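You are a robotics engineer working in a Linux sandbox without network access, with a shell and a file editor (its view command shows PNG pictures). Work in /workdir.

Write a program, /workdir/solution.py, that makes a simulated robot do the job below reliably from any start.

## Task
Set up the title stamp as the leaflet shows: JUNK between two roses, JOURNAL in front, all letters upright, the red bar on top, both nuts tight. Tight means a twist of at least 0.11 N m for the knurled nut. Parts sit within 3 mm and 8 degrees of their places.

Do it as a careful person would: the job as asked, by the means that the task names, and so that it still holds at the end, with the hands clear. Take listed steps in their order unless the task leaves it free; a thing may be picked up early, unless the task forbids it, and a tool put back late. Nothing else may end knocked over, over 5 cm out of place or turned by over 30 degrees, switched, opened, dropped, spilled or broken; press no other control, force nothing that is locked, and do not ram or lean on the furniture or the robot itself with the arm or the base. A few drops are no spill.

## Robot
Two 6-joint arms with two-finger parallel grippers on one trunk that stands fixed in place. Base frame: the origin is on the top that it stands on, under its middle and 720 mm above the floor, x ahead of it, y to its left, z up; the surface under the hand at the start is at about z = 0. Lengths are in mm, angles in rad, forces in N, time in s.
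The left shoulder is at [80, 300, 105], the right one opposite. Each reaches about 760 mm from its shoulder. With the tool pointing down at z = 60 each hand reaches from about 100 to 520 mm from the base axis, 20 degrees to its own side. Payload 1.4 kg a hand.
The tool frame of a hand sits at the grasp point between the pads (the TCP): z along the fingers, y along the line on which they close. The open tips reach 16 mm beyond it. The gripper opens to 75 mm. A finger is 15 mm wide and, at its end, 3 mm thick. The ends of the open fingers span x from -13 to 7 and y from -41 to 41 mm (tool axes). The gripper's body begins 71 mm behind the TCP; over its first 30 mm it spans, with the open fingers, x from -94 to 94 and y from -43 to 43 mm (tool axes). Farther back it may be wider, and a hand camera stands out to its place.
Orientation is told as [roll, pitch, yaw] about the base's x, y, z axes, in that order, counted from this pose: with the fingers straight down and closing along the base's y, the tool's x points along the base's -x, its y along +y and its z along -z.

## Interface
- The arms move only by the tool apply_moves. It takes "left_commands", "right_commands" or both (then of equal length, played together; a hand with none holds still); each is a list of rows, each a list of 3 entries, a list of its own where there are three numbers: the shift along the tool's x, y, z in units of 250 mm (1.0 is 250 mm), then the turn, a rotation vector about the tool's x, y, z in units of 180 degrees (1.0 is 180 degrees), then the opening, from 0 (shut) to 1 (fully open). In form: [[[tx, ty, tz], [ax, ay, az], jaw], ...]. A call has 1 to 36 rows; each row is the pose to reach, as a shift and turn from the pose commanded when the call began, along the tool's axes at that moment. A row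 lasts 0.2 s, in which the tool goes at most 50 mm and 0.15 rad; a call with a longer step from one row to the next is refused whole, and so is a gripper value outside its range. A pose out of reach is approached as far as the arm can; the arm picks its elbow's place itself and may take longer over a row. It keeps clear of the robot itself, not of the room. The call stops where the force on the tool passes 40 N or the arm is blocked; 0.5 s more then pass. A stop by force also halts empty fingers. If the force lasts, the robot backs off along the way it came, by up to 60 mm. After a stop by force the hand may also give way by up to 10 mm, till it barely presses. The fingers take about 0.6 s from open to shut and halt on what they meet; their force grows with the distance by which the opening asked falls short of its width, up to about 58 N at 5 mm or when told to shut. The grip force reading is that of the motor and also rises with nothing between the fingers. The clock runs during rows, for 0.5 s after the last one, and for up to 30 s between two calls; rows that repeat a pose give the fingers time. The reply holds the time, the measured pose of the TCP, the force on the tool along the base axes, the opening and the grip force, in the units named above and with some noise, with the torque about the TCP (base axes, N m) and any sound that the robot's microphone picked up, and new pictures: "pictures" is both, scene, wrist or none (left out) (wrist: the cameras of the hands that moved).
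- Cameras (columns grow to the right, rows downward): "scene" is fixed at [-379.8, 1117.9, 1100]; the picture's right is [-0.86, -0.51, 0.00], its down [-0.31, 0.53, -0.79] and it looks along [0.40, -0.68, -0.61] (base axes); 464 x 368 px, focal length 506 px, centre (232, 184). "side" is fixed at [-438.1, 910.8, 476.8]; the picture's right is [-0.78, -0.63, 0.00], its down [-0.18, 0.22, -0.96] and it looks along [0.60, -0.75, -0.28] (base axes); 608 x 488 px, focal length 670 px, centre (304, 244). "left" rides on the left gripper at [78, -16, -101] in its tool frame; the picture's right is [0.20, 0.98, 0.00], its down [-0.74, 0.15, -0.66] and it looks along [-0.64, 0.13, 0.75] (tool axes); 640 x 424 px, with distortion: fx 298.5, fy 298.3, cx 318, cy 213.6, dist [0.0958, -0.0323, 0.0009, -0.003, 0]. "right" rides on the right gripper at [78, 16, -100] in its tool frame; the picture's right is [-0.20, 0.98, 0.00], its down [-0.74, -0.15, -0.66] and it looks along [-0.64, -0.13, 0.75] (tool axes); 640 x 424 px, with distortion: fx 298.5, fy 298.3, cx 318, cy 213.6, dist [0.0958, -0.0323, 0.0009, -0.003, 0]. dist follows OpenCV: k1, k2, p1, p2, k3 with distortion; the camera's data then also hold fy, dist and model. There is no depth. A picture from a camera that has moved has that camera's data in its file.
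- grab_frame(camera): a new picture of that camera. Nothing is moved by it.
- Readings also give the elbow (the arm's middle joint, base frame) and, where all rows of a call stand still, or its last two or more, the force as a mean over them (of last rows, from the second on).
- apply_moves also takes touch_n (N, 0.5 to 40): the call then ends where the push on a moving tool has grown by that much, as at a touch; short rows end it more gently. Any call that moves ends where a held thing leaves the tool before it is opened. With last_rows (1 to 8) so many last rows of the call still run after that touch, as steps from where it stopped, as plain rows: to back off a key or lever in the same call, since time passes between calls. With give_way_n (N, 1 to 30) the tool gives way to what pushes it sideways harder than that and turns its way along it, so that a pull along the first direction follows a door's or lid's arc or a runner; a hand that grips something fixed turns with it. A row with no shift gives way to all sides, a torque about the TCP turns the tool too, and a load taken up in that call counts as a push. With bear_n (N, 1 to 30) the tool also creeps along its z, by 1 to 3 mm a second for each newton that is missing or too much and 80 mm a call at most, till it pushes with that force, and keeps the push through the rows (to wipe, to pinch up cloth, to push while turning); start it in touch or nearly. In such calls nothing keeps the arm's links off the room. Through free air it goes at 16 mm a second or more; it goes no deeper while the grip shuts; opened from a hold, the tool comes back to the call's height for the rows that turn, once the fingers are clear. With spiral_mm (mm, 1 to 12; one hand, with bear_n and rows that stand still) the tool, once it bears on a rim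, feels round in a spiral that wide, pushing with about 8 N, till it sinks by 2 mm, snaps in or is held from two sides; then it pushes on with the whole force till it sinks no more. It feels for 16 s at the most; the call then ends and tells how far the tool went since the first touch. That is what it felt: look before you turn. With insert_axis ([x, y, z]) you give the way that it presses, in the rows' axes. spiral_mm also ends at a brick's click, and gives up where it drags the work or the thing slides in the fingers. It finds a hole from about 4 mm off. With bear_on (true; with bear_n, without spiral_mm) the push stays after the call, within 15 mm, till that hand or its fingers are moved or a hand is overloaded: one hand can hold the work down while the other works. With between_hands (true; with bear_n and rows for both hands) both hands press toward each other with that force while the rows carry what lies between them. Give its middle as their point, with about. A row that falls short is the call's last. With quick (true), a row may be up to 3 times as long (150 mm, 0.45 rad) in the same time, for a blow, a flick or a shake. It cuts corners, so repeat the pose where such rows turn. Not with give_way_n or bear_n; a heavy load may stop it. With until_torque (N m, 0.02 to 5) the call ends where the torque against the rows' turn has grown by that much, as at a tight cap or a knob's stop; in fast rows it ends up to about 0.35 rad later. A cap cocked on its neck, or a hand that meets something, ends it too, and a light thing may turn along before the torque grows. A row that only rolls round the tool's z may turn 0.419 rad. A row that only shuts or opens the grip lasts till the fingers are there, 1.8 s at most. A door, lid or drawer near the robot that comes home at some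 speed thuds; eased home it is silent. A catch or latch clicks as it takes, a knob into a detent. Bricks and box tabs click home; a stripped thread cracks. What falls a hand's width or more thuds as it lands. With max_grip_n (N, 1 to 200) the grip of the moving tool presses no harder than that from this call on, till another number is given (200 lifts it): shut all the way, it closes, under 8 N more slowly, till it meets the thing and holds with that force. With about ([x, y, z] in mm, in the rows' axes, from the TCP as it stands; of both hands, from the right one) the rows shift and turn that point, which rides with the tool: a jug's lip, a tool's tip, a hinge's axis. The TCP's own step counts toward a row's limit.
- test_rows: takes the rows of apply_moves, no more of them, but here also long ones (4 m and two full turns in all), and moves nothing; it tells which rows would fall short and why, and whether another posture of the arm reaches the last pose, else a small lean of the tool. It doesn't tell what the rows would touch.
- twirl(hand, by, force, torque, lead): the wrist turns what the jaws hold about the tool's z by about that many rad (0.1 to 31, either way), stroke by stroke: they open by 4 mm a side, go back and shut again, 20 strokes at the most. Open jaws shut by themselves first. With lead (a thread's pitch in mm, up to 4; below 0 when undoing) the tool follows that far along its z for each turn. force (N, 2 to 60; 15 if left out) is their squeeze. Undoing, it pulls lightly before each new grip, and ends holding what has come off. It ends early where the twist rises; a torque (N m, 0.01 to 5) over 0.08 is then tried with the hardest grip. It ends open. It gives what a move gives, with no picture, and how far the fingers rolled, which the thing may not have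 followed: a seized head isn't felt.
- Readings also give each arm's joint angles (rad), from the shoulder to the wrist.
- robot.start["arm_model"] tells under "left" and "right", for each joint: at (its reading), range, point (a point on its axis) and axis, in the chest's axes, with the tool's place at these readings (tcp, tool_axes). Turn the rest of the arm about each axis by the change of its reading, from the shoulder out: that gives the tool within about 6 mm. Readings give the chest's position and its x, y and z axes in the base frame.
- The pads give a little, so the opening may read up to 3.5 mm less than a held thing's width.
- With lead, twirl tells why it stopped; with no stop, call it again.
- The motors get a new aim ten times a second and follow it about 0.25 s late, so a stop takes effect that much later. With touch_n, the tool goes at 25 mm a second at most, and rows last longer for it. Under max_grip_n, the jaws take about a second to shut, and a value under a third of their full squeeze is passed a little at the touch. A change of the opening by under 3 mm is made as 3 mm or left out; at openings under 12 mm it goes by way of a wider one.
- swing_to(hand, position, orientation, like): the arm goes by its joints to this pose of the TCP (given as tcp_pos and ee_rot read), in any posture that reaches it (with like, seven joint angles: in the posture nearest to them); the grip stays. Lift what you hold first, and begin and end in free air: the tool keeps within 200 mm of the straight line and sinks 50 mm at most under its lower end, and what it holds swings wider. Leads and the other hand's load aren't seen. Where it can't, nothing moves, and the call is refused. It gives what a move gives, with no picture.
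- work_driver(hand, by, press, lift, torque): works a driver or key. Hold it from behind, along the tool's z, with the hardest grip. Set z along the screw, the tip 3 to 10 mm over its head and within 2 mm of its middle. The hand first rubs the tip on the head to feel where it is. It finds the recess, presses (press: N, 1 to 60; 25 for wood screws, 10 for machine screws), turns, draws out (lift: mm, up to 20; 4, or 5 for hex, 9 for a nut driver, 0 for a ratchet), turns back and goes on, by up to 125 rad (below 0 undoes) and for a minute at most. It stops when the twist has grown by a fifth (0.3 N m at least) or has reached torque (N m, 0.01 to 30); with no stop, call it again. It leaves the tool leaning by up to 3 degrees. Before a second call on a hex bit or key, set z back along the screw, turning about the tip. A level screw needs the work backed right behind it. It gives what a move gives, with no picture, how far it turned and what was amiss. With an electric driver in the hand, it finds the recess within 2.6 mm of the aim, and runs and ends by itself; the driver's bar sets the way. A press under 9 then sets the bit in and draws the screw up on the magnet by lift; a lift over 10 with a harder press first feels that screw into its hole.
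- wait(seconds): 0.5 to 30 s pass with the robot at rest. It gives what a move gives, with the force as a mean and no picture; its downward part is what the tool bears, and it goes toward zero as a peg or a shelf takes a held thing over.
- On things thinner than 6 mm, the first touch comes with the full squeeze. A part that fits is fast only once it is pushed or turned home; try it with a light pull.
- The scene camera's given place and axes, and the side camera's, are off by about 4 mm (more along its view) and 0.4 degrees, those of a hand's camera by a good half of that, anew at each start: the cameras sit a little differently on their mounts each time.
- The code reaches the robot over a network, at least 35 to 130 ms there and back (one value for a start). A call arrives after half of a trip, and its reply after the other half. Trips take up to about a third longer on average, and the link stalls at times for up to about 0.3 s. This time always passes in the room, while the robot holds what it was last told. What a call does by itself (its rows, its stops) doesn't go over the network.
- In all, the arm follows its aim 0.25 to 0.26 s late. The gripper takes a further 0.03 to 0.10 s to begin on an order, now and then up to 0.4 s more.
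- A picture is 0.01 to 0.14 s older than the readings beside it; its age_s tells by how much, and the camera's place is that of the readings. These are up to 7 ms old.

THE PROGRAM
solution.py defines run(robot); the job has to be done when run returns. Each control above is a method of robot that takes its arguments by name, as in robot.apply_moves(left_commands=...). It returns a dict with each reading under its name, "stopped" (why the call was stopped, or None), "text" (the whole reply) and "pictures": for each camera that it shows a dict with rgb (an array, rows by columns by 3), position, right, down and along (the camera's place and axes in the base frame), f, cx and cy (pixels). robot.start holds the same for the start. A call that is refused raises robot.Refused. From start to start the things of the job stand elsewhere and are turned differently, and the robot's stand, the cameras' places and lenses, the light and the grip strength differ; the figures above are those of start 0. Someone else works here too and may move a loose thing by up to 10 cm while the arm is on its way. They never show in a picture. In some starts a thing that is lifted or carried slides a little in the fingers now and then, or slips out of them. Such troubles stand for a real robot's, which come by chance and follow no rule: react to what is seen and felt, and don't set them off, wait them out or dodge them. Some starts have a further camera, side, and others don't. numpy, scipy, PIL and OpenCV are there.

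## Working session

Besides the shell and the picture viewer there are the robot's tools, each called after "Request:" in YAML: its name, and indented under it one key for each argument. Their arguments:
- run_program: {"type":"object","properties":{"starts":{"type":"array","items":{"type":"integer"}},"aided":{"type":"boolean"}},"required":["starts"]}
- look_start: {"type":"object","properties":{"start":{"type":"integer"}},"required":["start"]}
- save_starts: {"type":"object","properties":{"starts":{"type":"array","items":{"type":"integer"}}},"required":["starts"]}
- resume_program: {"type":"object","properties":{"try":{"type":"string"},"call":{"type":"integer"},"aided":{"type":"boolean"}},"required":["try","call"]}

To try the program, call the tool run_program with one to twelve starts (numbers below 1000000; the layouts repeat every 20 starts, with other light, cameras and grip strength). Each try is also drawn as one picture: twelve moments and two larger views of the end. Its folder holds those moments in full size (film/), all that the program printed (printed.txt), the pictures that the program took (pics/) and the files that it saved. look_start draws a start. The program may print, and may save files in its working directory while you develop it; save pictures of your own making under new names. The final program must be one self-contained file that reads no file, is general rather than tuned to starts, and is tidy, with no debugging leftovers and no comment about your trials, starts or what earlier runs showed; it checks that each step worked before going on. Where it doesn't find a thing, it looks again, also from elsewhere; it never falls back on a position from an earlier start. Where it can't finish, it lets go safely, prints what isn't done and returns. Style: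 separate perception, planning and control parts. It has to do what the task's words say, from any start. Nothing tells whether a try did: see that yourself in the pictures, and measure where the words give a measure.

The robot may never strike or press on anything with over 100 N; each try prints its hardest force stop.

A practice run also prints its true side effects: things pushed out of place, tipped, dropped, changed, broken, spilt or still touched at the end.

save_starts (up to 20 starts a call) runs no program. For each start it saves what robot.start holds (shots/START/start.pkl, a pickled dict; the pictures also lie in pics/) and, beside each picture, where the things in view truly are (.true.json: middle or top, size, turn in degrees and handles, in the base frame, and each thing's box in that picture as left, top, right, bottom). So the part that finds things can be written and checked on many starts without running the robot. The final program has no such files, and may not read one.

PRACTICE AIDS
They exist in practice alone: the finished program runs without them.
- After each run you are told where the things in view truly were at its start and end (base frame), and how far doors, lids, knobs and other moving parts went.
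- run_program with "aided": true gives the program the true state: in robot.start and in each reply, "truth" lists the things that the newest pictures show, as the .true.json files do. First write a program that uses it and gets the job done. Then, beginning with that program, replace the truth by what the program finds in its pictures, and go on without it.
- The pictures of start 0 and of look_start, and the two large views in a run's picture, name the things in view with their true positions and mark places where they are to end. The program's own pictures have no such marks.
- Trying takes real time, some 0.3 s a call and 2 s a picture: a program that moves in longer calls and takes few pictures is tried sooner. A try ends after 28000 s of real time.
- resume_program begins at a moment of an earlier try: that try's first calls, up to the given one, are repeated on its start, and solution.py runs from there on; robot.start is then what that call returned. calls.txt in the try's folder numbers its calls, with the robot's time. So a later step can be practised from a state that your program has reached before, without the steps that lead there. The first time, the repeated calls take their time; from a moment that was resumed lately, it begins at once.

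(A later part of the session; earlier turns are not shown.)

```bash
cd /workdir && cat src/n_plan.py; cat dev/build.sh dev/dbg.py dev/nutcount.py dev/trace.py exp/nuts.py
```

```text
# ======================================================================================
# Planning: grasps and places
# ======================================================================================

CARRY_Z = LABEL_Z + 8.0         # nothing of the hand or its load travels lower than this
SURROUNDS = GROUND + [EASEL]
MOST_SLANT, MOST_ROLL = np.radians(49), 2.05
SPOTS = list(itertools.product((-70.0, 75.0, 115.0), np.arange(-330.0, 331, 30)))      # to set things down on


class Grasp:
    """The tool's pose in a thing's frame, the thing's width there, and how much wider the hand opens for it."""

    def __init__(self, place, width, room, cost):
        self.pose, self.width, self.room, self.cost = place, width, room, cost


def grasps_at(frame, width, pads, yaws, leans, rooms=(16,), yaw_cost=0.0):
    """Grasps that bring one of some points of the pads to the origin of a frame of the thing.

    Shallow grasps and those with little room cost more.
    """
    return [Grasp(frame @ tool_pose(0, 0, 0, yaw, np.radians(lean)) @ pose((-x, 0, -z)), width, room,
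                  yaw_cost * abs(np.sin(yaw)) + max(0, z - 12) ** 2 / 8 + max(0, 12 - room) / 2)
            for (x, z), yaw, lean, room in itertools.product(pads, np.arange(yaws) * 2 * np.pi / yaws, leans, rooms)]


class Handling:
    """How one kind of thing is taken and set down.

    grasps: for when it stands upright. rescue: grasps for when it has fallen.
    lying: its tilt when it lies on its side. rocking: the tilts from which it drops back upright.
    grip: the squeeze. slack: how much the hand opens to let it go. lift: how far it is raised straight up.
    marks: the points of it that have to meet their places.
    """

    def __init__(self, grasps, rescue, lying, rocking, grip, slack, lift, marks):
        self.grasps, self.rescue, self.lying, self.rocking = grasps, rescue, np.radians(lying), np.radians(rocking)
        self.grip, self.slack, self.lift, self.marks = grip, slack, lift, np.array(marks, float)


ALL_LEANS, RESCUE_PADS, RESCUE_ROOMS = range(-180, 180, 6), [(0, 11), (0, 14.5), (0, 18.5)], (12, 5)
HANDLING = {
    Stamp: Handling(
        grasps_at(pose((0, 0, -5)), 2 * STAMP_HALF, [(-2, 11), (-3.5, 11), (-5, 11)], 4, (0, 8, 16)),
        [grasp for z in (-6, -13, -21, -29, -35)
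         for grasp in grasps_at(pose((0, 0, z)), 2 * STAMP_HALF, RESCUE_PADS, 4, ALL_LEANS, RESCUE_ROOMS)]
        + grasps_at(pose(Stamp.MIDDLE) @ turned((np.pi / 2, 0, 0)), STAMP_LENGTH, RESCUE_PADS, 2, ALL_LEANS,
                    RESCUE_ROOMS),
        lying=90, rocking=(0, 3, 6, 9), grip=30, slack=6, lift=50, marks=[(0, 0, -STAMP_LENGTH)]),
    Bar: Handling(
        grasps_at(pose(Bar.MIDDLE), 2 * KNOB_R, [(-2, 7)], 8, (0, 10, 20, -10, -20), yaw_cost=8),
        grasps_at(pose(Bar.MIDDLE), 2 * KNOB_R, RESCUE_PADS[:2], 2, ALL_LEANS, RESCUE_ROOMS),
        lying=102, rocking=(0, 12, 24, 36, 48), grip=40, slack=12, lift=25,
        marks=[(0, y, -BAR_THICK) for y in (STUD_Y, -STUD_Y)]),
    Nut: Handling(
        grasps_at(pose((0, 0, -4)), 2 * NUT_R, [(0, 12)], 12, (0, 10), (14,)),
        grasps_at(pose(Nut.MIDDLE), 2 * NUT_R, RESCUE_PADS[:2] + [(0, 16)], 12, ALL_LEANS, RESCUE_ROOMS),
        lying=90, rocking=(0, 6, 12, 18), grip=30, slack=10, lift=25, marks=[(0, 0, -NUT_HEIGHT)]),
}


class Seat:
    """A place for a thing: its poses there (all equally good), given in the frame of `on` or of the kit.

    depth: how far the thing goes in below the rim. play: how far off it may be at the rim.
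    height: from how high above its place it comes straight down.
    """

    def __init__(self, place, turns=1, on=None, depth=0.0, play=2.0, height=12.0):
        self.places = [place @ level_pose(0, 0, 0, i * 2 * np.pi / turns) for i in range(turns)]
        self.on, self.depth, self.play, self.height = on, depth, play, height

    def goal(self, index=0):
        return self.places[index] if self.on is None else self.on.pose @ self.places[index]

    def holds(self, thing, shift, turn):
        """Whether the thing is in this place to within a shift and a turn."""
        misses = [twist_to(thing.pose, self.goal(index)) for index in range(len(self.places))]
        return any(np.linalg.norm(miss[:3]) < shift and np.linalg.norm(miss[3:]) < turn for miss in misses)


class Pocket(Seat):
    def __init__(self, glyph, x, y, holder):
        super().__init__(pose((x, y, LABEL_Z)), 4 if glyph == "*" else 1, holder, HOLDER_Z - MAT_Z, 0.65,
                         CARRY_Z - MAT_Z)
        self.glyph = glyph

    def is_filled_by(self, stamp):
        return stamp.glyph == self.glyph and self.holds(stamp, 2.6, np.radians(5.5))


def bar_seat(holder):
    return Seat(pose((0, 0, BAR_SEATED_Z)), 2, holder, STUD_Z - SHOULDER_Z, 0.5, 27)


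def nut_seat(holder, y):
    return Seat(pose((0, y, NUT_STARTED_Z)), 12, holder, PILOT, 0.4, 22)


@functools.lru_cache
def hand_points(opening):
    """Points on the fingers and on the underside of the gripper's body, in the tool frame."""
    heights, far, thick = np.transpose(FINGER[::-1])
    fingers = [(x, sign * (opening / 2 + y), z) for z in np.arange(16, -63, -3.0) for sign in (1, -1)
               for x in np.linspace(np.interp(z, heights, far), FINGER_NEAR, 6)
               for y in (0, np.interp(z, heights, thick))]
    body = itertools.product(np.linspace(-94, 94, 25), np.linspace(-43, 43, 12), [-71])
    front = itertools.product([-94], np.linspace(-43, 43, 12), [-81, -91, -101])
    camera = itertools.product(np.linspace(55, 105, 6), np.linspace(-45, 45, 10), [-85, -105, -125])
    return np.array([*fingers, *body, *front, *camera])


def thing_points(thing, place):
    return np.concatenate([box.points() for box in thing.moved_to(place).boxes()])


def clearance(points, obstacles, enough=8.0):
    """The least distance between the points and the obstacles, or `enough` if it is more."""
    least = enough
    low, high = points.min(0) - enough, points.max(0) + enough
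    for box in obstacles:
        if (box.high > low).all() and (box.low < high).all():
            least = box.distance(points[points[:, 2] < box.top + enough]).min(initial=least)
    return least


def stance_cost(arm, tool, opening, obstacles):
    """How awkward it is for the hand to stand there; infinite where it would touch something."""
    roll, slant = abs(arm.roll_of(tool)), slant_of(tool)
    if roll > MOST_ROLL or slant > MOST_SLANT:
        return np.inf
    points = carry(tool, hand_points(opening))
    room = clearance(points, obstacles, 4.0)
    if room < 0.5:
        return np.inf
    stretch = plan_distance(tool[:3, 3], arm.base()) / 380
    cramp = max(0, 100 - np.linalg.norm(points[:, :2] - arm.base()[:2], axis=1).min()) / 25
    return 0.5 * (4 - room) ** 2 + (roll / 1.5) ** 4 + 5 * slant + stretch ** 4 + cramp ** 2


def resting(thing, spot, axes):
    """The pose with these axes in which the thing touches the mat, its middle over the spot."""
    place = pose(-axes @ thing.MIDDLE, axes)
    return pose((*spot, MAT_Z - thing_points(thing, place)[:, 2].min())) @ place


def free_places(thing, spot, axes, turns, obstacles):
    """The poses, turned all ways round, in which the thing can rest on this spot with room round it."""
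    place = resting(thing, (0, 0), axes)
    points = thing_points(thing, place)
    others = [box for box in obstacles if box.top > MAT_Z]
    moves = (level_pose(*spot, 0, i * 2 * np.pi / turns) for i in range(turns))
    return [move @ place for move in moves if clearance(carry(move, points), others, 15) >= 15]


# ======================================================================================
# Planning: transfers
# ======================================================================================

class Transfer:
    """One way for one arm to take a thing to a seat."""

    def __init__(self, cost, arm, thing, grasp, seat, index=0):
        self.cost, self.arm, self.thing, self.grasp, self.seat, self.index = cost, arm, thing, grasp, seat, index

    def is_in_reach(self):
        pick, put = self.thing.pose @ self.grasp.pose, self.seat.goal(self.index) @ self.grasp.pose
        tools = raised(put, self.seat.height), raised(pick, HANDLING[type(self.thing)].lift), put, pick
        return all(map(self.arm.reaches, tools)) and all(map(self.arm.clears_body, (put, pick)))


def pick_cost(arm, thing, grasp, obstacles):
    return grasp.cost + stance_cost(arm, thing.pose @ grasp.pose, grasp.width + grasp.room, obstacles)


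def put_cost(arm, thing, grasp, place, obstacles):
    openings = grasp.width, grasp.width + HANDLING[type(thing)].slack
    return max(stance_cost(arm, place @ grasp.pose, opening, obstacles) for opening in openings)


def plan_transfer(arms, thing, seat, obstacles):
    """The best way to take an upright thing to the seat without setting it down in between, or None."""
    options = []
    for arm, grasp in itertools.product(arms, HANDLING[type(thing)].grasps):
        cost = pick_cost(arm, thing, grasp, obstacles)
        for index in range(len(seat.places) if cost < np.inf else 0):
            total = cost + put_cost(arm, thing, grasp, seat.goal(index), obstacles)
            options.append(Transfer(total, arm, thing, grasp, seat, index))
    options = sorted((option for option in options if option.cost < np.inf), key=lambda option: option.cost)
    return next((option for option in options if option.is_in_reach()), None)


def plan_relay(arms, thing, seat, obstacles):
    """A way to set an upright thing on the mat so that it can then be taken to the seat, if one is given."""
    def detour(spot):
        way = plan_distance(thing.middle(), spot) + (plan_distance(seat.goal()[:3, 3], spot) if seat else 0)
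        return way + 3 * max(plan_distance(arm.base(), spot) for arm in arms)

    spots = (free_places(thing, spot, np.eye(3), 4, obstacles) for spot in sorted(SPOTS, key=detour))
    for places in itertools.islice(filter(None, spots), 12):
        options = []
        for place in places:
            first = plan_transfer(arms, thing, Seat(place), obstacles)
            second = first and seat and plan_transfer(arms, thing.moved_to(place), seat, obstacles)
            if first and (second or not seat):
                first.cost += second.cost + 4 if second else 0
                options.append(first)
        if options:
            return min(options, key=lambda option: option.cost)
    return None


def plan_next(arms, scene, things, seats):
    """The next move toward filling the first seat, from things that would all do for all the seats."""
    def best(thing, seat):
        obstacles = SURROUNDS + scene.obstacles(but=thing)
        return plan_transfer(arms, thing, seat, obstacles) or plan_relay(arms, thing, seat, obstacles)

    plans = [[best(thing, seat) for thing in things] for seat in seats[:len(things)]]
    choices = [[row[i] for row, i in zip(plans, order)]
               for order in itertools.permutations(range(len(things)), len(plans))]
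    choices = [choice for choice in choices if choice and choice[0]]
    return min(choices, key=lambda choice: sum(plan.cost if plan else 99 for plan in choice), default=[None])[0]


def rescue_moves(arms, thing, tilt, rocking, obstacles):
    """Ways to take a fallen thing and set it on the mat at this tilt, give or take the rocking; best first.

    The hand's closing line is level when it lets go, and the thing is tilted about that line.
    """
    options = []
    for grasp in HANDLING[type(thing)].rescue:
        slant, closing = slant_of(thing.pose @ grasp.pose), grasp.pose[:3, 1]
        lengthwise = abs(closing[2]) > 0.5
        if slant > MOST_SLANT or (lengthwise and not tilt):
            continue
        axes = np.eye(3)[:2] if lengthwise else [closing]
        for axis, way, extra in itertools.product(axes, (1, -1), {*rocking, *-np.array(rocking)}):
            attitude = rotation(axis * way * (tilt + extra))
            put_slant = slant_of(attitude @ grasp.pose[:3, :3])
            if put_slant < MOST_SLANT and (tilt or way > 0) and not (lengthwise and extra):
                cost = grasp.cost + 2 * lengthwise + 8 * (slant ** 2 + put_slant ** 2)
                options.append((cost + 5 * (extra / max(rocking[-1], 0.1)) ** 2, grasp, attitude))
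    picks = []
    for cost, grasp, attitude in sorted(options, key=lambda option: option[0]):
        pick, put = thing.pose @ grasp.pose, resting(thing, (0, 0), attitude) @ grasp.pose
        if carry(put, hand_points(grasp.width))[:, 2].min() > MAT_Z + 1.5:
            costs = [(cost + pick_cost(arm, thing, grasp, obstacles), arm) for arm in arms]
            picks += [(total, arm, grasp, attitude) for total, arm in costs if total < np.inf
                      and arm.reaches(raised(pick, HANDLING[type(thing)].lift)) and arm.clears_body(pick)]
        if len(picks) > 30:
            break
    for cost, arm, grasp, attitude in sorted(picks, key=lambda pick: pick[0])[:5]:
        bench = (115, 260 * SIDES[arm.side])
        for spot in sorted(SPOTS, key=lambda spot: plan_distance(spot, bench))[:10]:
            moves = [Transfer(cost + put_cost(arm, thing, grasp, place, obstacles), arm, thing, grasp, Seat(place))
                     for place in free_places(thing, spot, attitude, 12, obstacles)]
            yield from (move for move in sorted(moves, key=lambda move: move.cost)
                        if move.cost < np.inf and move.is_in_reach())


def plan_righting(arms, thing, obstacles):
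    """The next move toward standing a fallen thing up, or None.

    The hand takes it leaning one way and sets it down leaning the other, which makes a quarter
    turn at the most. Where there is no room for that, it first lays it in the open.
    """
    handling = HANDLING[type(thing)]

    def stand_up(fallen):
        return next(rescue_moves(arms, fallen, 0, handling.rocking, obstacles), None)

    def lay(fallen, tilt, rocking, then):
        moves = itertools.islice(rescue_moves(arms, fallen, tilt, rocking, obstacles), 40)
        return next((move for move in moves if then(fallen.moved_to(move.seat.goal()))), None)

    def lay_on_side(fallen):
        return lay(fallen, handling.lying, np.radians((0, 3, 6, 9)), stand_up)

    if tilt_of(thing.pose) > np.radians(150):
        return lay_on_side(thing) or lay(thing, np.pi, (0,), lay_on_side)
    return stand_up(thing) or lay_on_side(thing)


def plan_set_down(arm, obstacles):
    """A free place nearby for what the hand holds, upright or else as it is held; None if there is none."""
    spots = sorted(SPOTS, key=lambda spot: plan_distance(spot, arm.tool[:3, 3]))
    for axes, spot in itertools.product((np.eye(3), arm.load.pose[:3, :3]), spots[:25]):
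        for place in free_places(arm.load, spot, axes, 8, obstacles):
            tool = place @ inverse(arm.grip)
            if (stance_cost(arm, tool, round(arm.width() + 12), obstacles) < 6 + 5 * slant_of(tool)
                    and arm.reaches(raised(tool, 12)) and arm.clears_body(tool)):
                return Seat(place)
    return None


# ======================================================================================
# Planning: routes and places to look from
# ======================================================================================

def eased(arm, tool):
    """The pose, with the hand leant away from its arm as far as it takes to reach it."""
    bearing = arm.bearing(tool[:3, 3])
    for lean in np.arange(0, 0.6, 0.05):
        leant = nudged(tool, np.r_[0, 0, 0, lean * np.sin(bearing), -lean * np.cos(bearing), 0])
        if arm.reaches(leant):
            return leant
    return tool


def plan_route(arm, goal, obstacles):
    """Waypoints that lead up, across and down to the goal, clear of everything."""
    points = hand_points(round(max(arm.opening, arm.width())))
    if arm.load:
        points = np.concatenate([points, thing_points(arm.load, arm.grip)])
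    for floor in np.arange(CARRY_Z, CARRY_Z + 70, 6):
        ends = [eased(arm, raised(tool, max(0, floor - carry(tool, points)[:, 2].min()))) for tool in (arm.tool, goal)]
        if all(clearance(carry(tool, points), obstacles) > 6 for tool in [ends[0]] + arm.between(*ends, 8)):
            break
    way = [end for end, near in zip(ends, (arm.tool, goal)) if np.linalg.norm(twist_to(end, near)[:3]) > 2]
    return way + [goal]


def plan_look(arms, point, roll=None):
    """The arm and the pose from which to look at a point, with the wrist turned by `roll` or as suits."""
    arm = min(arms, key=lambda arm: plan_distance(arm.base(), point))
    bearing = arm.bearing(point)
    yaw = np.clip(0, bearing - 1.0, bearing + 1.0) if roll is None else bearing + roll
    for ahead in np.arange(0, 130, 20):
        tool = eased(arm, tool_pose(point[0] + ahead - 5 * np.cos(yaw), point[1] - 5 * np.sin(yaw), 130, yaw))
        if plan_distance(tool[:3, 3], arm.base()) > 150 and arm.reaches(tool) and arm.clears_body(tool):
            return arm, tool
    return None


#!/bin/bash
# usage: build.sh [final] [extra file]
cd /workdir
if [ "$1" = final ]; then cat src/[a-z]_*.py > solution.py; else cat src/[a-y]_*.py ${1:-src/z_run.py} dev/dbg.py > solution.py; fi
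python3 -c "import ast;ast.parse(open('solution.py').read())" && wc -l solution.py


# ---- development only ----
import pickle as _pickle, traceback as _tb, time as _time
LOG = []
_F = open("dbg.txt", "w") if __name__ != "__main__" else None
np.set_printoptions(suppress=True, linewidth=200, precision=1)
def dbg(*a):
    print(*a, file=_F, flush=True)
def _fmt(t): return np.r_[t[:3], np.degrees(t[3:])]
_O = [None]; _T0 = _time.time()
class _Spy:
    def __init__(s, robot):
        s.robot = robot; s.start = robot.start; s.Refused = robot.Refused; s.old = []
        if 'REPLAY' in globals():
            D = _pickle.load(open(f'/workdir/runs/{REPLAY[0]}/log.pkl', 'rb')); s.start = D['start']; s.old = D['log'][:REPLAY[1]]
        T = [t for t in s.start.get('truth', []) if 'stamp' in t['name']]
        if T:
            c = np.array([t['centre'] for t in T]); k = [t for t in T if t['name'] == 'letter k stamp']
            _O[0] = np.array(k[0]['centre']) - [35, -295, 27] if k else None
    def __getattr__(s, name):
        def f(**kw):
            if _time.time() - _T0 > globals().get('CAP', 2700): raise RuntimeError('wall time cap')
            if len(LOG) < len(s.old):
                r = dict(s.old[len(LOG)]['r']); r['pictures'] = {k: {**p, 'rgb': cv2.imdecode(p['rgb'], 1)} for k, p in r['pictures'].items()}
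            else:
                r = getattr(s.robot, name)(**kw)
            e = dict(n=len(LOG) + 1, name=name, kw=kw, r={k: v for k, v in r.items() if k != 'pictures'})
            e['r']['pictures'] = {k: {**p, 'rgb': cv2.imencode('.png', p['rgb'])[1]} for k, p in r.get('pictures', {}).items()}
            LOG.append(e)
            return r
        return f
def _truth_of(thing, r):
    T = r.get('truth')
    if not T or _O[0] is None: return ''
    key = {'rose stamp': 'rose'}.get(str(thing), 'letter ' + thing.glyph.lower() if getattr(thing, 'glyph', None) else str(thing))
    c = thing.boxes()[0].middle[:3, 3] if not isinstance(thing, Bar) else carry(thing.pose, (0, 0, 12))
    T = sorted((t for t in T if key in t['name']), key=lambda t: np.linalg.norm(t['centre'] - _O[0] - c))
    return f"TRUE d={T[0]['centre'] - _O[0] - c} tilt {T[0]['tilt']} vs {np.degrees(tilt_of(thing.pose)):.0f}" if T else 'TRUE -'
_call = Arm._play
def _logged_call(self, rows, look, kw):
    res = _call(self, rows, look, kw)
    e = LOG[-1]; r = self.reply; s = self.side
    e.update(side=s, tool=self.tool, command=self.command, camera=self.view.camera if look else None, mount=self.mount, grip=self.grip, holder=self.scene.holder.pose,
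             load=str(self.load) if self.load else None, things=[copy.deepcopy(t.__dict__) | {'cls': type(t).__name__, 'held': t is self.load} for t in self.scene.things])
    up = self.tool[:3, :3] @ TOOL_DOWN; yaw = yaw_of(up)
    extra = {k: v for k, v in r.items() if not k.startswith(('left_', 'right_', 'chest', 'stopped')) and 'joints allow' not in k and k not in ('text', 'time', 'pictures', 'truth')}
    opts = ''.join(' ' + k[:5] for k in ('touch_n', 'bear_n', 'spiral_mm', 'until_torque') if k in kw)
    dbg(f"#{e['n']} t={r['time']:.0f} {s[0]}{opts} {'PIC' if look else ''}{'' if not look or self.view.fitted else '(nofit)'} {self.tool[:3,3]} y={np.degrees(yaw):.0f} {np.degrees(turn_of(rotation((0,0,-yaw))@up))[:2]} "
        f"F={r[s+'_wrist_force']} w={r[s+'_width']} {(r['stopped'] or '')[:90]} {extra or ''} {'REACH' if 'reach' in r['text'] else ''}"
        + (f" m={carry(self.load.pose, HANDLING[type(self.load)].marks).ravel()} {_truth_of(self.load, r)}" if self.load and look else ''))
    return res
Arm._play = _logged_call
_init = Setback.__init__
def _setback(self, *a):
    _init(self, *a); dbg('SETBACK', *a)
Setback.__init__ = _setback
_transfer = Hands.transfer
def _logged_transfer(self, p):
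    dbg(f'== {p.thing} {p.arm.side} {p.thing.pose[:3, 3]} -> {p.seat.goal(p.index)[:3, 3]} tilt {np.degrees(tilt_of(p.thing.pose)):.0f}>{np.degrees(tilt_of(p.seat.goal(p.index))):.0f} slant {np.degrees(slant_of(p.thing.pose @ p.grasp.pose)):.0f}>{np.degrees(slant_of(p.seat.goal(p.index) @ p.grasp.pose)):.0f} w{p.grasp.width:.0f}+{p.grasp.room} cost {p.cost:.1f} holder {_fmt(twist_to(np.eye(4), self.scene.holder.pose))[[0, 1, 5]]} wall {_time.time() - _T0:.0f}')
    _transfer(self, p)
Hands.transfer = _logged_transfer
_add = Scene.add
def _logged_add(self, t):
    was = len(self.missing); _add(self, t)
    if t in self.things and (was or len(LOG) > 14): dbg(f'NOTE found {t} at {t.middle()} tilt {np.degrees(tilt_of(t.pose)):.0f} missing {was}>{len(self.missing)}', _truth_of(t, LOG[-1]['r']))
Scene.add = _logged_add
_run = run
def run(robot):
    robot = _Spy(robot)
    try:
        _run(robot)
    except Exception:
        dbg(_tb.format_exc()); print(_tb.format_exc()[-300:])
    finally:
        dbg(f'END wall {_time.time() - _T0:.0f} cpu {_time.process_time():.0f}')
        _pickle.dump(dict(start=robot.start, log=LOG), open('log.pkl', 'wb'))
import sys, glob, json, numpy as np
def trace(d):
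    out=[]
    for f in sorted(glob.glob(d+'/pics/*.json'), key=lambda f:int(f.split('/')[-1].split('_')[0])):
        n,side=f.split('/')[-1][:-5].split('_')[:2]
        if side not in('left','right'): continue
        c=json.load(open(f)); sg=1 if side=='left' else -1
        Rc=np.array([[0.2*sg,0.98,0],[-0.74,0.15*sg,-0.66],[-0.64,0.13*sg,0.75]]).T
        R=np.array([c['right'],c['down'],c['along']]).T@np.linalg.inv(Rc)
        out.append((int(n),side[0],np.array(c['position'])-R@np.array([78,-16*sg,-101])))
    return out
if __name__=='__main__':
  for d in sys.argv[1:]:
    T=trace(d)
    # first low point (nut pick)
    low=[i for i,t in enumerate(T) if t[2][2]<33 and t[0]>100]
    i0=low[0] if low else 0
    s=''; prev=None
    for n,side,p in T[i0:]:
        if prev!=side: s+=f' | {side}{n}:'
        prev=side; s+=f' {p[2]:.0f}'
    # cut the long tightening runs
    print(d.split('_')[-1], s, '\n')
import sys, glob, json, numpy as np
d=sys.argv[1]; a=int(sys.argv[2]); b=int(sys.argv[3])
out=[]
for f in sorted(glob.glob(d+'/pics/*.json'), key=lambda f:int(f.split('/')[-1].split('_')[0])):
    n,side=f.split('/')[-1][:-5].split('_')[:2]
    if side not in('left','right') or not a<=int(n)<=b: continue
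    c=json.load(open(f))
    sg=1 if side=='left' else -1
    Rc=np.array([[0.2*sg,0.98,0],[-0.74,0.15*sg,-0.66],[-0.64,0.13*sg,0.75]]).T
    Rb=np.array([c['right'],c['down'],c['along']]).T
    R=Rb@np.linalg.inv(Rc)
    p=np.array(c['position'])-R@np.array([78,-16*sg,-101])
    out.append(f"{n}{side[0]}({p[0]:.0f},{p[1]:.0f},{p[2]:.0f})")
print(' '.join(out))
exec(open('/workdir/src/z_run.py').read())
Job.set_stamps = lambda self: []
```

```bash
cd /workdir && ls runs | tail -20; cat dev/show.sh; d=$(ls -d runs/033*1119); sed -n '/== pressure bar/,$p' $d/dbg.txt | cut -c1-220 | sed -n '1,75p'
```

```text
029_start1112
029_start1113
029_start1114
029_start1115
029_start1116
029_start1117
029_start1118
029_start1119
030_start1113
030_start1114
030_start1118
030_start1119
031_start1114
032_start1113
032_start1114
032_start1118
032_start1119
033_start1114
033_start1118
033_start1119
#!/bin/bash
# show.sh run from to
awk -v a="$2" -v b="$3" '/^#/{n=substr($1,2)+0} n>=a && n<=b' /workdir/runs/$1/dbg.txt | sed -E 's/stopped in row ([0-9]+)[^=]*(m=|$)/STOP\1 \2/; s/  +/ /g; s/\[ /[/g; s/ t=[0-9]+//; s/TRUE //; s/touch/T/; s/PIC/P/; s/ \]/]/g; s/, /,/g' | cut -c1-${4:-175}
== pressure bar right [109.7  -0.5  19.4] -> [ 0.  0. 53.] tilt 1>0 slant 10>10 w22+16 cost 4.2 holder [0. 0. 0.] wall 28
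#13 t=28 l  [-63.  372.3 141.1] y=0 [ 0.1 -0.1] F=[2.1, 0.0, 1.6] w=0.0   
#14 t=30 r PIC [108.5   0.   72.6] y=-1 [-0.7 -9.8] F=[-3.7, -2.8, -1.8] w=38.1   
#15 t=32 r touch PIC [105.7  -3.9  43.9] y=-0 [-0.5 -9.3] F=[-1.1, 0.3, -0.4] w=38.1   
#16 t=34 r touch PIC [108.4  -1.1  47.4] y=-0 [  0.2 -10. ] F=[-0.2, -0.9, 0.4] w=38.1   
#17 t=35 r touch PIC [107.8  -0.4  47.5] y=0 [ 0.4 -9.8] F=[-0.4, -0.3, -1.1] w=38.1   
#18 t=36 r PIC [107.1   0.4  47.5] y=0 [ 0.4 -9.8] F=[0.4, 0.6, 0.9] w=21.8   
#19 t=38 r PIC [107.9   1.7  72.2] y=0 [ 0.5 -9.8] F=[-2.2, -1.7, -1.8] w=21.8    m=[110.6  84.   39.1 111.3 -80.   37.8] 
#20 t=40 r PIC [ -4.6   1.8 119.3] y=0 [ 0.1 -9.7] F=[0.2, 0.1, -1.1] w=21.8    m=[ -2.   83.6  85.6  -1.4 -80.4  85.8] 
#21 t=41 r PIC [ -3.9   0.7 122.1] y=0 [ -0. -10.] F=[-0.4, 1.6, -1.9] w=21.8    m=[ -0.8  82.3  88.4  -0.7 -81.7  88.6] 
#22 t=42 r touch PIC [ -4.3   0.1 116.2] y=0 [-0.2 -9.9] F=[1.1, 2.3, 0.3] w=21.8    m=[ -1.4  81.5  82.5  -1.1 -82.5  82.9] 
#23 t=43 r touch PIC [ -2.5   0.2 115.2] y=-0 [ -0.2 -10.3] F=[2.0, 2.9, 0.0] w=21.8    m=[  1.2  81.6  81.5   0.5 -82.4  82. ] 
#24 t=45 r touch PIC [ -3.1  -0.6 114.9] y=-0 [ -0.3 -10.3] F=[-0.1, -0.4, -1.5] w=21.8    m=[  0.6  80.8  81.1  -0.2 -83.2  81.8] 
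#25 t=46 r touch PIC [ -2.8   0.2 115.7] y=-0 [ -0.  -10.3] F=[-0.2, -2.6, -2.7] w=21.8    m=[  0.9  81.8  82.2   0.2 -82.2  82.2] 
#26 t=47 r touch PIC [ -1.7   2.3 116. ] y=0 [  0.2 -10.3] F=[-2.9, -1.7, -2.9] w=21.8    m=[  1.5  83.9  82.8   1.6 -80.1  82.1] 
#27 t=48 r touch PIC [ -3.8  -0.4 113.5] y=0 [ -0.1 -10. ] F=[1.8, 2.6, 0.0] w=21.8    m=[ -0.8  81.1  79.8  -0.6 -82.9  80.1] 
#28 t=50 r touch PIC [ -3.1   0.6 115.3] y=0 [  0.1 -10.2] F=[0.1, -1.2, -2.1] w=21.8    m=[  0.1  82.3  82.    0.2 -81.7  81.6] 
#29 t=51 r touch PIC [ -4.1   0.  110.4] y=-0 [ -0.1 -10. ] F=[1.1, 0.4, -0.6] w=21.8    m=[ -0.6  81.5  76.9  -1.4 -82.5  77. ] 
TRIAL Bar right 0 0 9 11.0 -0.31 -0.08 0.95 -0.53 3.3 -1.6 0.3
#30 t=52 r PIC [ 44.9 -28.7 131.3] y=-1 [ -0.3 -10.5] F=[-1.6, -2.4, -1.4] w=21.8    m=[  49.5   52.7   97.5   47.3 -111.3   98.1] 
#31 t=54 r PIC [ -5.7   1.7 122.8] y=1 [-0.2 -9.5] F=[-0.7, -1.0, -1.6] w=21.8    m=[ -3.8  83.1  89.   -1.9 -80.8  89.4] 
#32 t=55 r PIC [ -4.6  -0.1 121.6] y=-0 [ -0.2 -10.1] F=[1.6, 2.5, -0.6] w=21.8    m=[ -1.3  81.3  87.9  -1.5 -82.7  88.3] 
#33 t=56 r touch PIC [ -3.1   0.7 117.7] y=-0 [  0.  -10.3] F=[0.3, 1.0, -0.1] w=21.8    m=[  0.4  82.3  84.3  -0.2 -81.7  84.1] 
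#34 t=58 r touch PIC [ -2.6  -0.1 114.3] y=-0 [ -0.1 -10.2] F=[-0.4, 2.0, 0.1] w=21.8    m=[  1.1  81.4  80.8   0.2 -82.6  80.9] 
#35 t=60 r touch PIC [ -2.7  -0.  116.5] y=-0 [ -0.1 -10.2] F=[0.4, 0.0, 0.5] w=21.8    m=[  1.1  81.4  82.9   0.1 -82.6  83. ] 
#36 t=62 r touch PIC [ -2.6   2.6 113.7] y=0 [ -0. -10.] F=[-0.4, 0.6, 0.6] w=21.8    m=[  0.4  84.2  80.4   0.6 -79.8  80.1] 
#37 t=64 r touch PIC [ -3.4  -0.6 113. ] y=0 [-0.3 -9.8] F=[2.1, 3.4, -0.4] w=21.8    m=[ -0.5  80.9  79.2  -0.3 -83.1  79.8] 
#38 t=66 r touch PIC [ -3.3  -0.8 115.1] y=-0 [-0.2 -9.9] F=[1.5, 2.0, 0.1] w=21.8    m=[ -0.2  80.6  81.4  -0.3 -83.4  81.8] 
#39 t=68 r touch PIC [ -2.    0.9 117.2] y=-0 [  0.2 -10.2] F=[1.0, 0.4, 0.0] w=21.8    m=[  1.3  82.5  84.1   1.2 -81.5  83.4] 
#40 t=69 r touch PIC [ -2.8  -0.3 107.4] y=-0 [ -0.1 -10. ] F=[2.3, 1.5, -0.7] w=21.8    m=[  0.3  81.3  73.9   0.3 -82.7  73.8] 
TRIAL Bar right 9 0 9 15.7 -1.18 0.72 0.45 0.64 5.2 -4.7 1.29
#41 t=71 r PIC [ 46.8 -28.1 130.9] y=-1 [ -0.2 -10.7] F=[-2.4, -1.6, -2.3] w=21.8    m=[  51.1   53.3   97.2   49.5 -110.7   97.6] 
#42 t=72 r PIC [ -6.   -0.6 122.3] y=0 [-0.1 -9.6] F=[2.1, 1.9, -0.3] w=21.8    m=[ -3.5  80.9  88.6  -2.9 -83.1  88.9] 
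#43 t=73 r PIC [ -3.4   0.6 123.7] y=-0 [ -0.  -10.2] F=[0.8, 1.2, -0.1] w=21.8    m=[  0.   82.2  90.4  -0.3 -81.8  90.1] 
#44 t=75 r touch PIC [ -0.9  -0.8 116.4] y=-0 [ -0.2 -10.2] F=[-1.1, -2.3, -1.1] w=21.8    m=[  2.6  80.7  82.7   2.2 -83.3  83. ] 
#45 t=77 r touch PIC [ -3.1   1.4 115.2] y=-0 [ -0.1 -10.2] F=[0.1, 0.0, -1.3] w=21.8    m=[  0.3  82.9  81.7  -0.1 -81.1  81.7] 
#46 t=79 r touch PIC [ -2.8   0.4 113.2] y=-0 [ -0.2 -10.1] F=[1.7, 0.4, 0.3] w=21.8    m=[  0.6  81.8  79.5   0.2 -82.2  79.8] 
#47 t=81 r touch PIC [ -4.   -1.5 114.7] y=0 [ -0.3 -10. ] F=[1.8, 1.8, -0.2] w=21.8    m=[ -1.1  79.9  80.8  -0.5 -84.1  81.5] 
#48 t=83 r touch PIC [ -4.5   1.  115.1] y=0 [ -0.1 -10.1] F=[2.1, 1.3, -0.5] w=21.8    m=[ -1.6  82.6  81.7  -1.2 -81.4  81.6] 
#49 t=85 r touch PIC [ -2.    0.7 116.8] y=-0 [  0.1 -10.4] F=[1.8, 0.8, 0.3] w=21.8    m=[  1.3  82.3  83.6   1.3 -81.7  83. ] 
#50 t=87 r touch PIC [ -3.5  -0.2 113.8] y=-0 [ -0.2 -10. ] F=[2.0, 2.3, 0.0] w=21.8    m=[  0.1  81.2  80.3  -0.9 -82.8  80.5] 
#51 t=88 r touch PIC [ -2.6   1.4 110.4] y=0 [  0.1 -10.1] F=[-2.5, -2.7, -3.2] w=21.8    m=[  0.5  83.   77.2   0.6 -81.   76.6] 
TRIAL Bar right 9 4 9 16.0 0.84 0.13 -1.21 -0.16 1.8 -1.6 0.88
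#52 t=89 r PIC [ 47.3  32.1 132.4] y=-0 [ -0.  -10.5] F=[-2.7, -2.8, -2.3] w=21.8    m=[ 50.9 113.7  99.1  50.5 -50.3  98.7] 
#53 t=91 r PIC [ -1.6  -1.9 107.9] y=0 [-0.4 -9.8] F=[2.3, 1.6, -0.1] w=21.8    m=[  1.5  79.4  74.    1.4 -84.6  74.8] 
#54 t=92 r PIC [ -3.4   0.4 108. ] y=-0 [-0.3 -9.9] F=[3.7, 2.9, -0.5] w=21.8    m=[  0.1  81.8  74.3  -0.8 -82.2  74.6] 
#55 t=94 r touch PIC [ -4.1   1.1 101.4] y=-0 [ -0.1 -10. ] F=[1.2, 1.3, 0.2] w=21.8    m=[ -0.8  82.6  68.   -1.3 -81.4  67.8] 
#56 t=96 r touch PIC [ -4.7   0.2 101.9] y=0 [  0.1 -10.1] F=[1.8, 1.6, -0.3] w=21.8    m=[ -1.6  81.8  68.6  -1.4 -82.2  68. ] 
#57 t=98 r touch PIC [ -2.3   1.  101.7] y=0 [ -0.  -10.4] F=[-2.9, -2.4, -1.9] w=21.8    m=[  1.   82.5  68.4   1.1 -81.5  68.1] 
#58 t=99 r touch PIC [-3.   0.1 99.6] y=0 [ -0.6 -10. ] F=[1.3, 0.4, -0.2] w=21.8    m=[  0.   81.3  65.5   0.1 -82.7  66.7] 
#59 t=101 r touch PIC [ -3.3   0.1 101.3] y=0 [ -0.4 -10.1] F=[1.5, 1.4, -0.6] w=21.8    m=[ -0.3  81.5  67.6  -0.1 -82.5  68.1] 
#60 t=103 r touch PIC [ -3.1   0.7 102. ] y=0 [ -0.1 -10.2] F=[1.1, 1.7, -0.8] w=21.8    m=[  0.1  82.2  68.6   0.2 -81.8  68.4] 
#61 t=105 r touch PIC [-3.5  0.  83. ] y=0 [  0.  -10.3] F=[-0.6, -0.2, 0.2] w=21.8    m=[ -0.3  81.6  49.8  -0.2 -82.4  49.3] 
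#62 t=106 r  [-2.9  0.1 83.1] y=0 [  0.2 -10.1] F=[-1.2, -1.1, 0.5] w=34.0   
#63 t=108 r PIC [ -3.    1.5 110.4] y=0 [  0.2 -10.3] F=[2.2, 3.5, 1.1] w=34.0   
#64 t=109 r PIC [-16.   -0.2 129.7] y=-0 [-0.2 -0.5] F=[1.4, 3.2, 1.5] w=0.0   
== knurled nut left [ 95.  167.9  17. ] -> [ 0.  82.1 70.5] tilt 0>0 slant 0>0 w24+14 cost 2.1 holder [ 0.   0.1 -0. ] wall 151
#65 t=113 r  [ -47.1 -296.6  140.4] y=3 [-0.  -0.1] F=[2.1, -0.7, 1.6] w=0.0   
#66 t=116 l PIC [ 95.2 168.6  53.1] y=-31 [ 0. -0.] F=[-0.5, -0.6, 1.0] w=38.1   
#67 t=118 l touch PIC [ 95.5 168.   24. ] y=-30 [0.1 0. ] F=[-0.3, -0.6, 0.5] w=38.1   
#68 t=120 l PIC [ 95.5 167.6  22.4] y=-30 [0.  0.1] F=[1.6, -0.6, 1.3] w=22.2   
#69 t=121 l PIC [ 95.9 167.4  44.3] y=-30 [0.  0.2] F=[0.1, 0.3, -1.8] w=22.2    m=[ 96.4 167.1  27.8] 
#70 t=123 l PIC [ -1.6  82.2 109. ] y=-59 [-0.1  0.3] F=[0.3, -0.4, -2.1] w=22.2    m=[-1.3 81.8 92.6] 
#71 t=124 l PIC [ -0.2  81.7 113.5] y=-60 [-0.  0.] F=[-2.3, 2.2, -1.9] w=22.2    m=[ 0.1 81.2 97.1] 
#72 t=126 l touch PIC [-1.3 84.4 97.6] y=-60 [-0.1  0.5] F=[0.4, -0.9, 0.3] w=22.2    m=[-1.1 83.9 81.2] 
#73 t=127 l touch PIC [ 1.1 83.1 98. ] y=-60 [0.2 0. ] F=[1.6, -2.8, 0.7] w=22.2    m=[ 1.5 82.6 81.6] 
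#74 t=129 l touch PIC [ 0.6 83.1 97.9] y=-60 [0.2 0.1] F=[1.5, -2.3, -0.2] w=22.2    m=[ 0.9 82.6 81.5] 
#75 t=130 l touch PIC [-0.2 82.6 98. ] y=-60 [-0.1 -0. ] F=[1.0, -1.4, 0.4] w=22.2    m=[ 0.1 82.1 81.6] 
#76 t=131 l touch PIC [-0.6 83.  94.4] y=-60 [-0.1  0.1] F=[0.5, -0.5, 0.7] w=22.2    m=[-0.3 82.5 77.9] 
TRIAL Nut left 0 0 6 7.8 -0.0 -0.22 0.6 -0.14 3.1 -0.6 0.18
#77 t=133 l PIC [ 54.5 110.7 122.8] y=-59 [ 0.  -0.8] F=[-3.0, 2.7, -2.4] w=22.2    m=[ 55.  110.  106.4] 
#78 t=134 l PIC [ -0.6  84.6 110.5] y=-60 [-0.4  0.7] F=[1.3, -2.2, 1.3] w=22.2    m=[-0.5 84.2 94. ] 
#79 t=136 l touch PIC [-0.3 83.5 99.2] y=-60 [ 0.  -0.1] F=[2.5, -2.4, 0.6] w=22.2    m=[ 0.1 82.9 82.7] 
#80 t=138 l touch PIC [-1.2 83.  97.3] y=-60 [ 0. -0.] F=[1.0, -0.2, 0.3] w=22.2    m=[-0.8 82.5 80.9] 
#81 t=139 l touch PIC [ 0.  81.6 97.4] y=-60 [ 0.1 -0.1] F=[0.2, -0.4, -0.1] w=22.2    m=[ 0.4 81.1 80.9] 
```

```bash
cd /workdir && dev/show.sh 033_start1119 128 146 230 | grep -v TRIAL
```

```text
#128 l T P [-1.9 80.8 98.] y=-59 [-0.1 0.2] F=[-0.7,0.3,0.8] w=21.5 m=[-1.7 80.3 81.6] 
#129 l T P [-1.4 82.8 95.7] y=-59 [0.1 0.] F=[1.5,-2.3,0.5] w=21.5 m=[-1. 82.3 79.2] 
#130 l T P [-0.9 83.2 100.2] y=-59 [0.1 -0.1] F=[-0.8,-1.2,0.2] w=21.5 m=[-0.6 82.7 83.8] 
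#131 l T P [0.4 81.9 98.8] y=-60 [0.1 0.2] F=[1.1,0.7,0.6] w=21.5 m=[0.7 81.4 82.4] 
#132 l T P [-0.1 82.3 98.4] y=-60 [0.1 0.2] F=[-0.3,0.3,0.5] w=21.5 m=[0.2 81.9 81.9] 
#133 l T P [-0.5 82.9 93.1] y=-60 [0.1 0.2] F=[0.4,-1.5,-0.3] w=21.5 m=[-0.2 82.4 76.7] 
#134 l P [50.7 112.3 118.9] y=-59 [-0. -0.3] F=[-1.6,1.9,-1.3] w=21.5 m=[51. 111.7 102.5] 
#135 l P [-1.2 82.9 94.5] y=-60 [-0.1 0.4] F=[1.8,-3.1,0.7] w=21.5 m=[-1. 82.4 78.1] 
#136 l P [-0.3 81.7 97.8] y=-60 [-0. -0.] F=[0.2,-0.6,-0.9] w=21.5 m=[-0. 81.2 81.3] 
#137 l T P [-0.7 82.9 87.7] y=-60 [-0. -0.] F=[0.4,-0.3,0.4] w=21.5 m=[-0.3 82.3 71.3] 
#138 l T P [-0.6 82.7 84.4] y=-60 [-0. -0.1] F=[-0.3,-1.5,0.7] w=21.5 m=[-0.3 82.2 68.] 
#139 l T P [-0.5 82.9 78.2] y=-60 [0. -0.] F=[-0.9,0.8,-1.1] w=21.5 STOP2 m=[-0.2 82.4 61.8] 
#140 l P [-0. 81.1 93.7] y=-59 [-0. -0.1] F=[0.7,-0.4,-2.1] w=21.5 m=[0.3 80.6 77.2] 
#141 l P [0.4 81.5 101.3] y=-60 [-0.1 0.1] F=[-1.3,2.4,-1.4] w=21.5 m=[0.7 80.9 84.9] 
#142 l P [0.6 82.4 98.6] y=-61 [-0.1 0.2] F=[0.5,-1.8,1.1] w=21.5 m=[0.9 81.9 82.2] 
#143 l T P [1.3 82.3 86.7] y=-61 [0.1 0.2] F=[2.1,-2.1,4.8] w=21.5 m=[1.6 81.8 70.3] 
#144 l T P [0.9 82.6 86.8] y=-61 [0.2 -0.2] F=[-1.3,1.5,-1.2] w=21.5 STOP4 m=[1.3 82.1 70.4] 
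#145 l T P [1.3 81.2 86.6] y=-61 [0.2 0.2] F=[0.7,0.5,2.6] w=21.5 m=[1.6 80.7 70.1] 
#146 l T P [1.3 80.5 86.8] y=-61 [-0.1 -0.1] F=[-1.7,1.7,-0.3] w=21.5 STOP4 m=[1.6 79.9 70.4] 
```

```bash
cd /workdir && ls -d runs/032* ; for d in runs/032*; do echo $d; cat $d/printed.txt | head -3; grep -c . $d/dbg.txt; grep SETBACK $d/dbg.txt | sort | uniq -c; done
```

```text
runs/032_start1113
runs/032_start1114
runs/032_start1118
runs/032_start1119
runs/032_start1113
Not done: the left nut (the hand can't get at the knurled nut)
450
      4 SETBACK the hand can't get at the knurled nut
      1 SETBACK the knurled nut won't go into its place
      2 SETBACK the place is out of reach
runs/032_start1114
Not done: the right nut (it wasn't found)
778
      6 SETBACK it wasn't found
      2 SETBACK the knurled nut won't go into its place
runs/032_start1118
~~~~~~~~~~~~~~^^^^^^^^^^^^^^^^^^^^^^^^^^^^^^^^^^^
  File "solution.py", line 2273, in f
    if _time.time() - _T0 > globals().get('CAP', 2700): raise RuntimeError('wall time cap')
1227
      4 SETBACK something is in the way of the knurled nut
      1 SETBACK stopped in row 20 (right hand): the force on the tool passed its limit at 49 N (the readings are from after the stop); the commanded pose is now the measured one
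      2 SETBACK the knurled nut won't go into its place
      1 SETBACK the nut isn't seen on its stud
      3 SETBACK the place is out of reach
runs/032_start1119
                                       ^^^^^^^^^^
  File "solution.py", line 2273, in f
    if _time.time() - _T0 > globals().get('CAP', 2700): raise RuntimeError('wall time cap')
1176
      2 SETBACK something is in the way of the knurled nut
      1 SETBACK the knurled nut has swung in the fingers
      4 SETBACK the knurled nut won't go into its place
      3 SETBACK the place is out of reach
```

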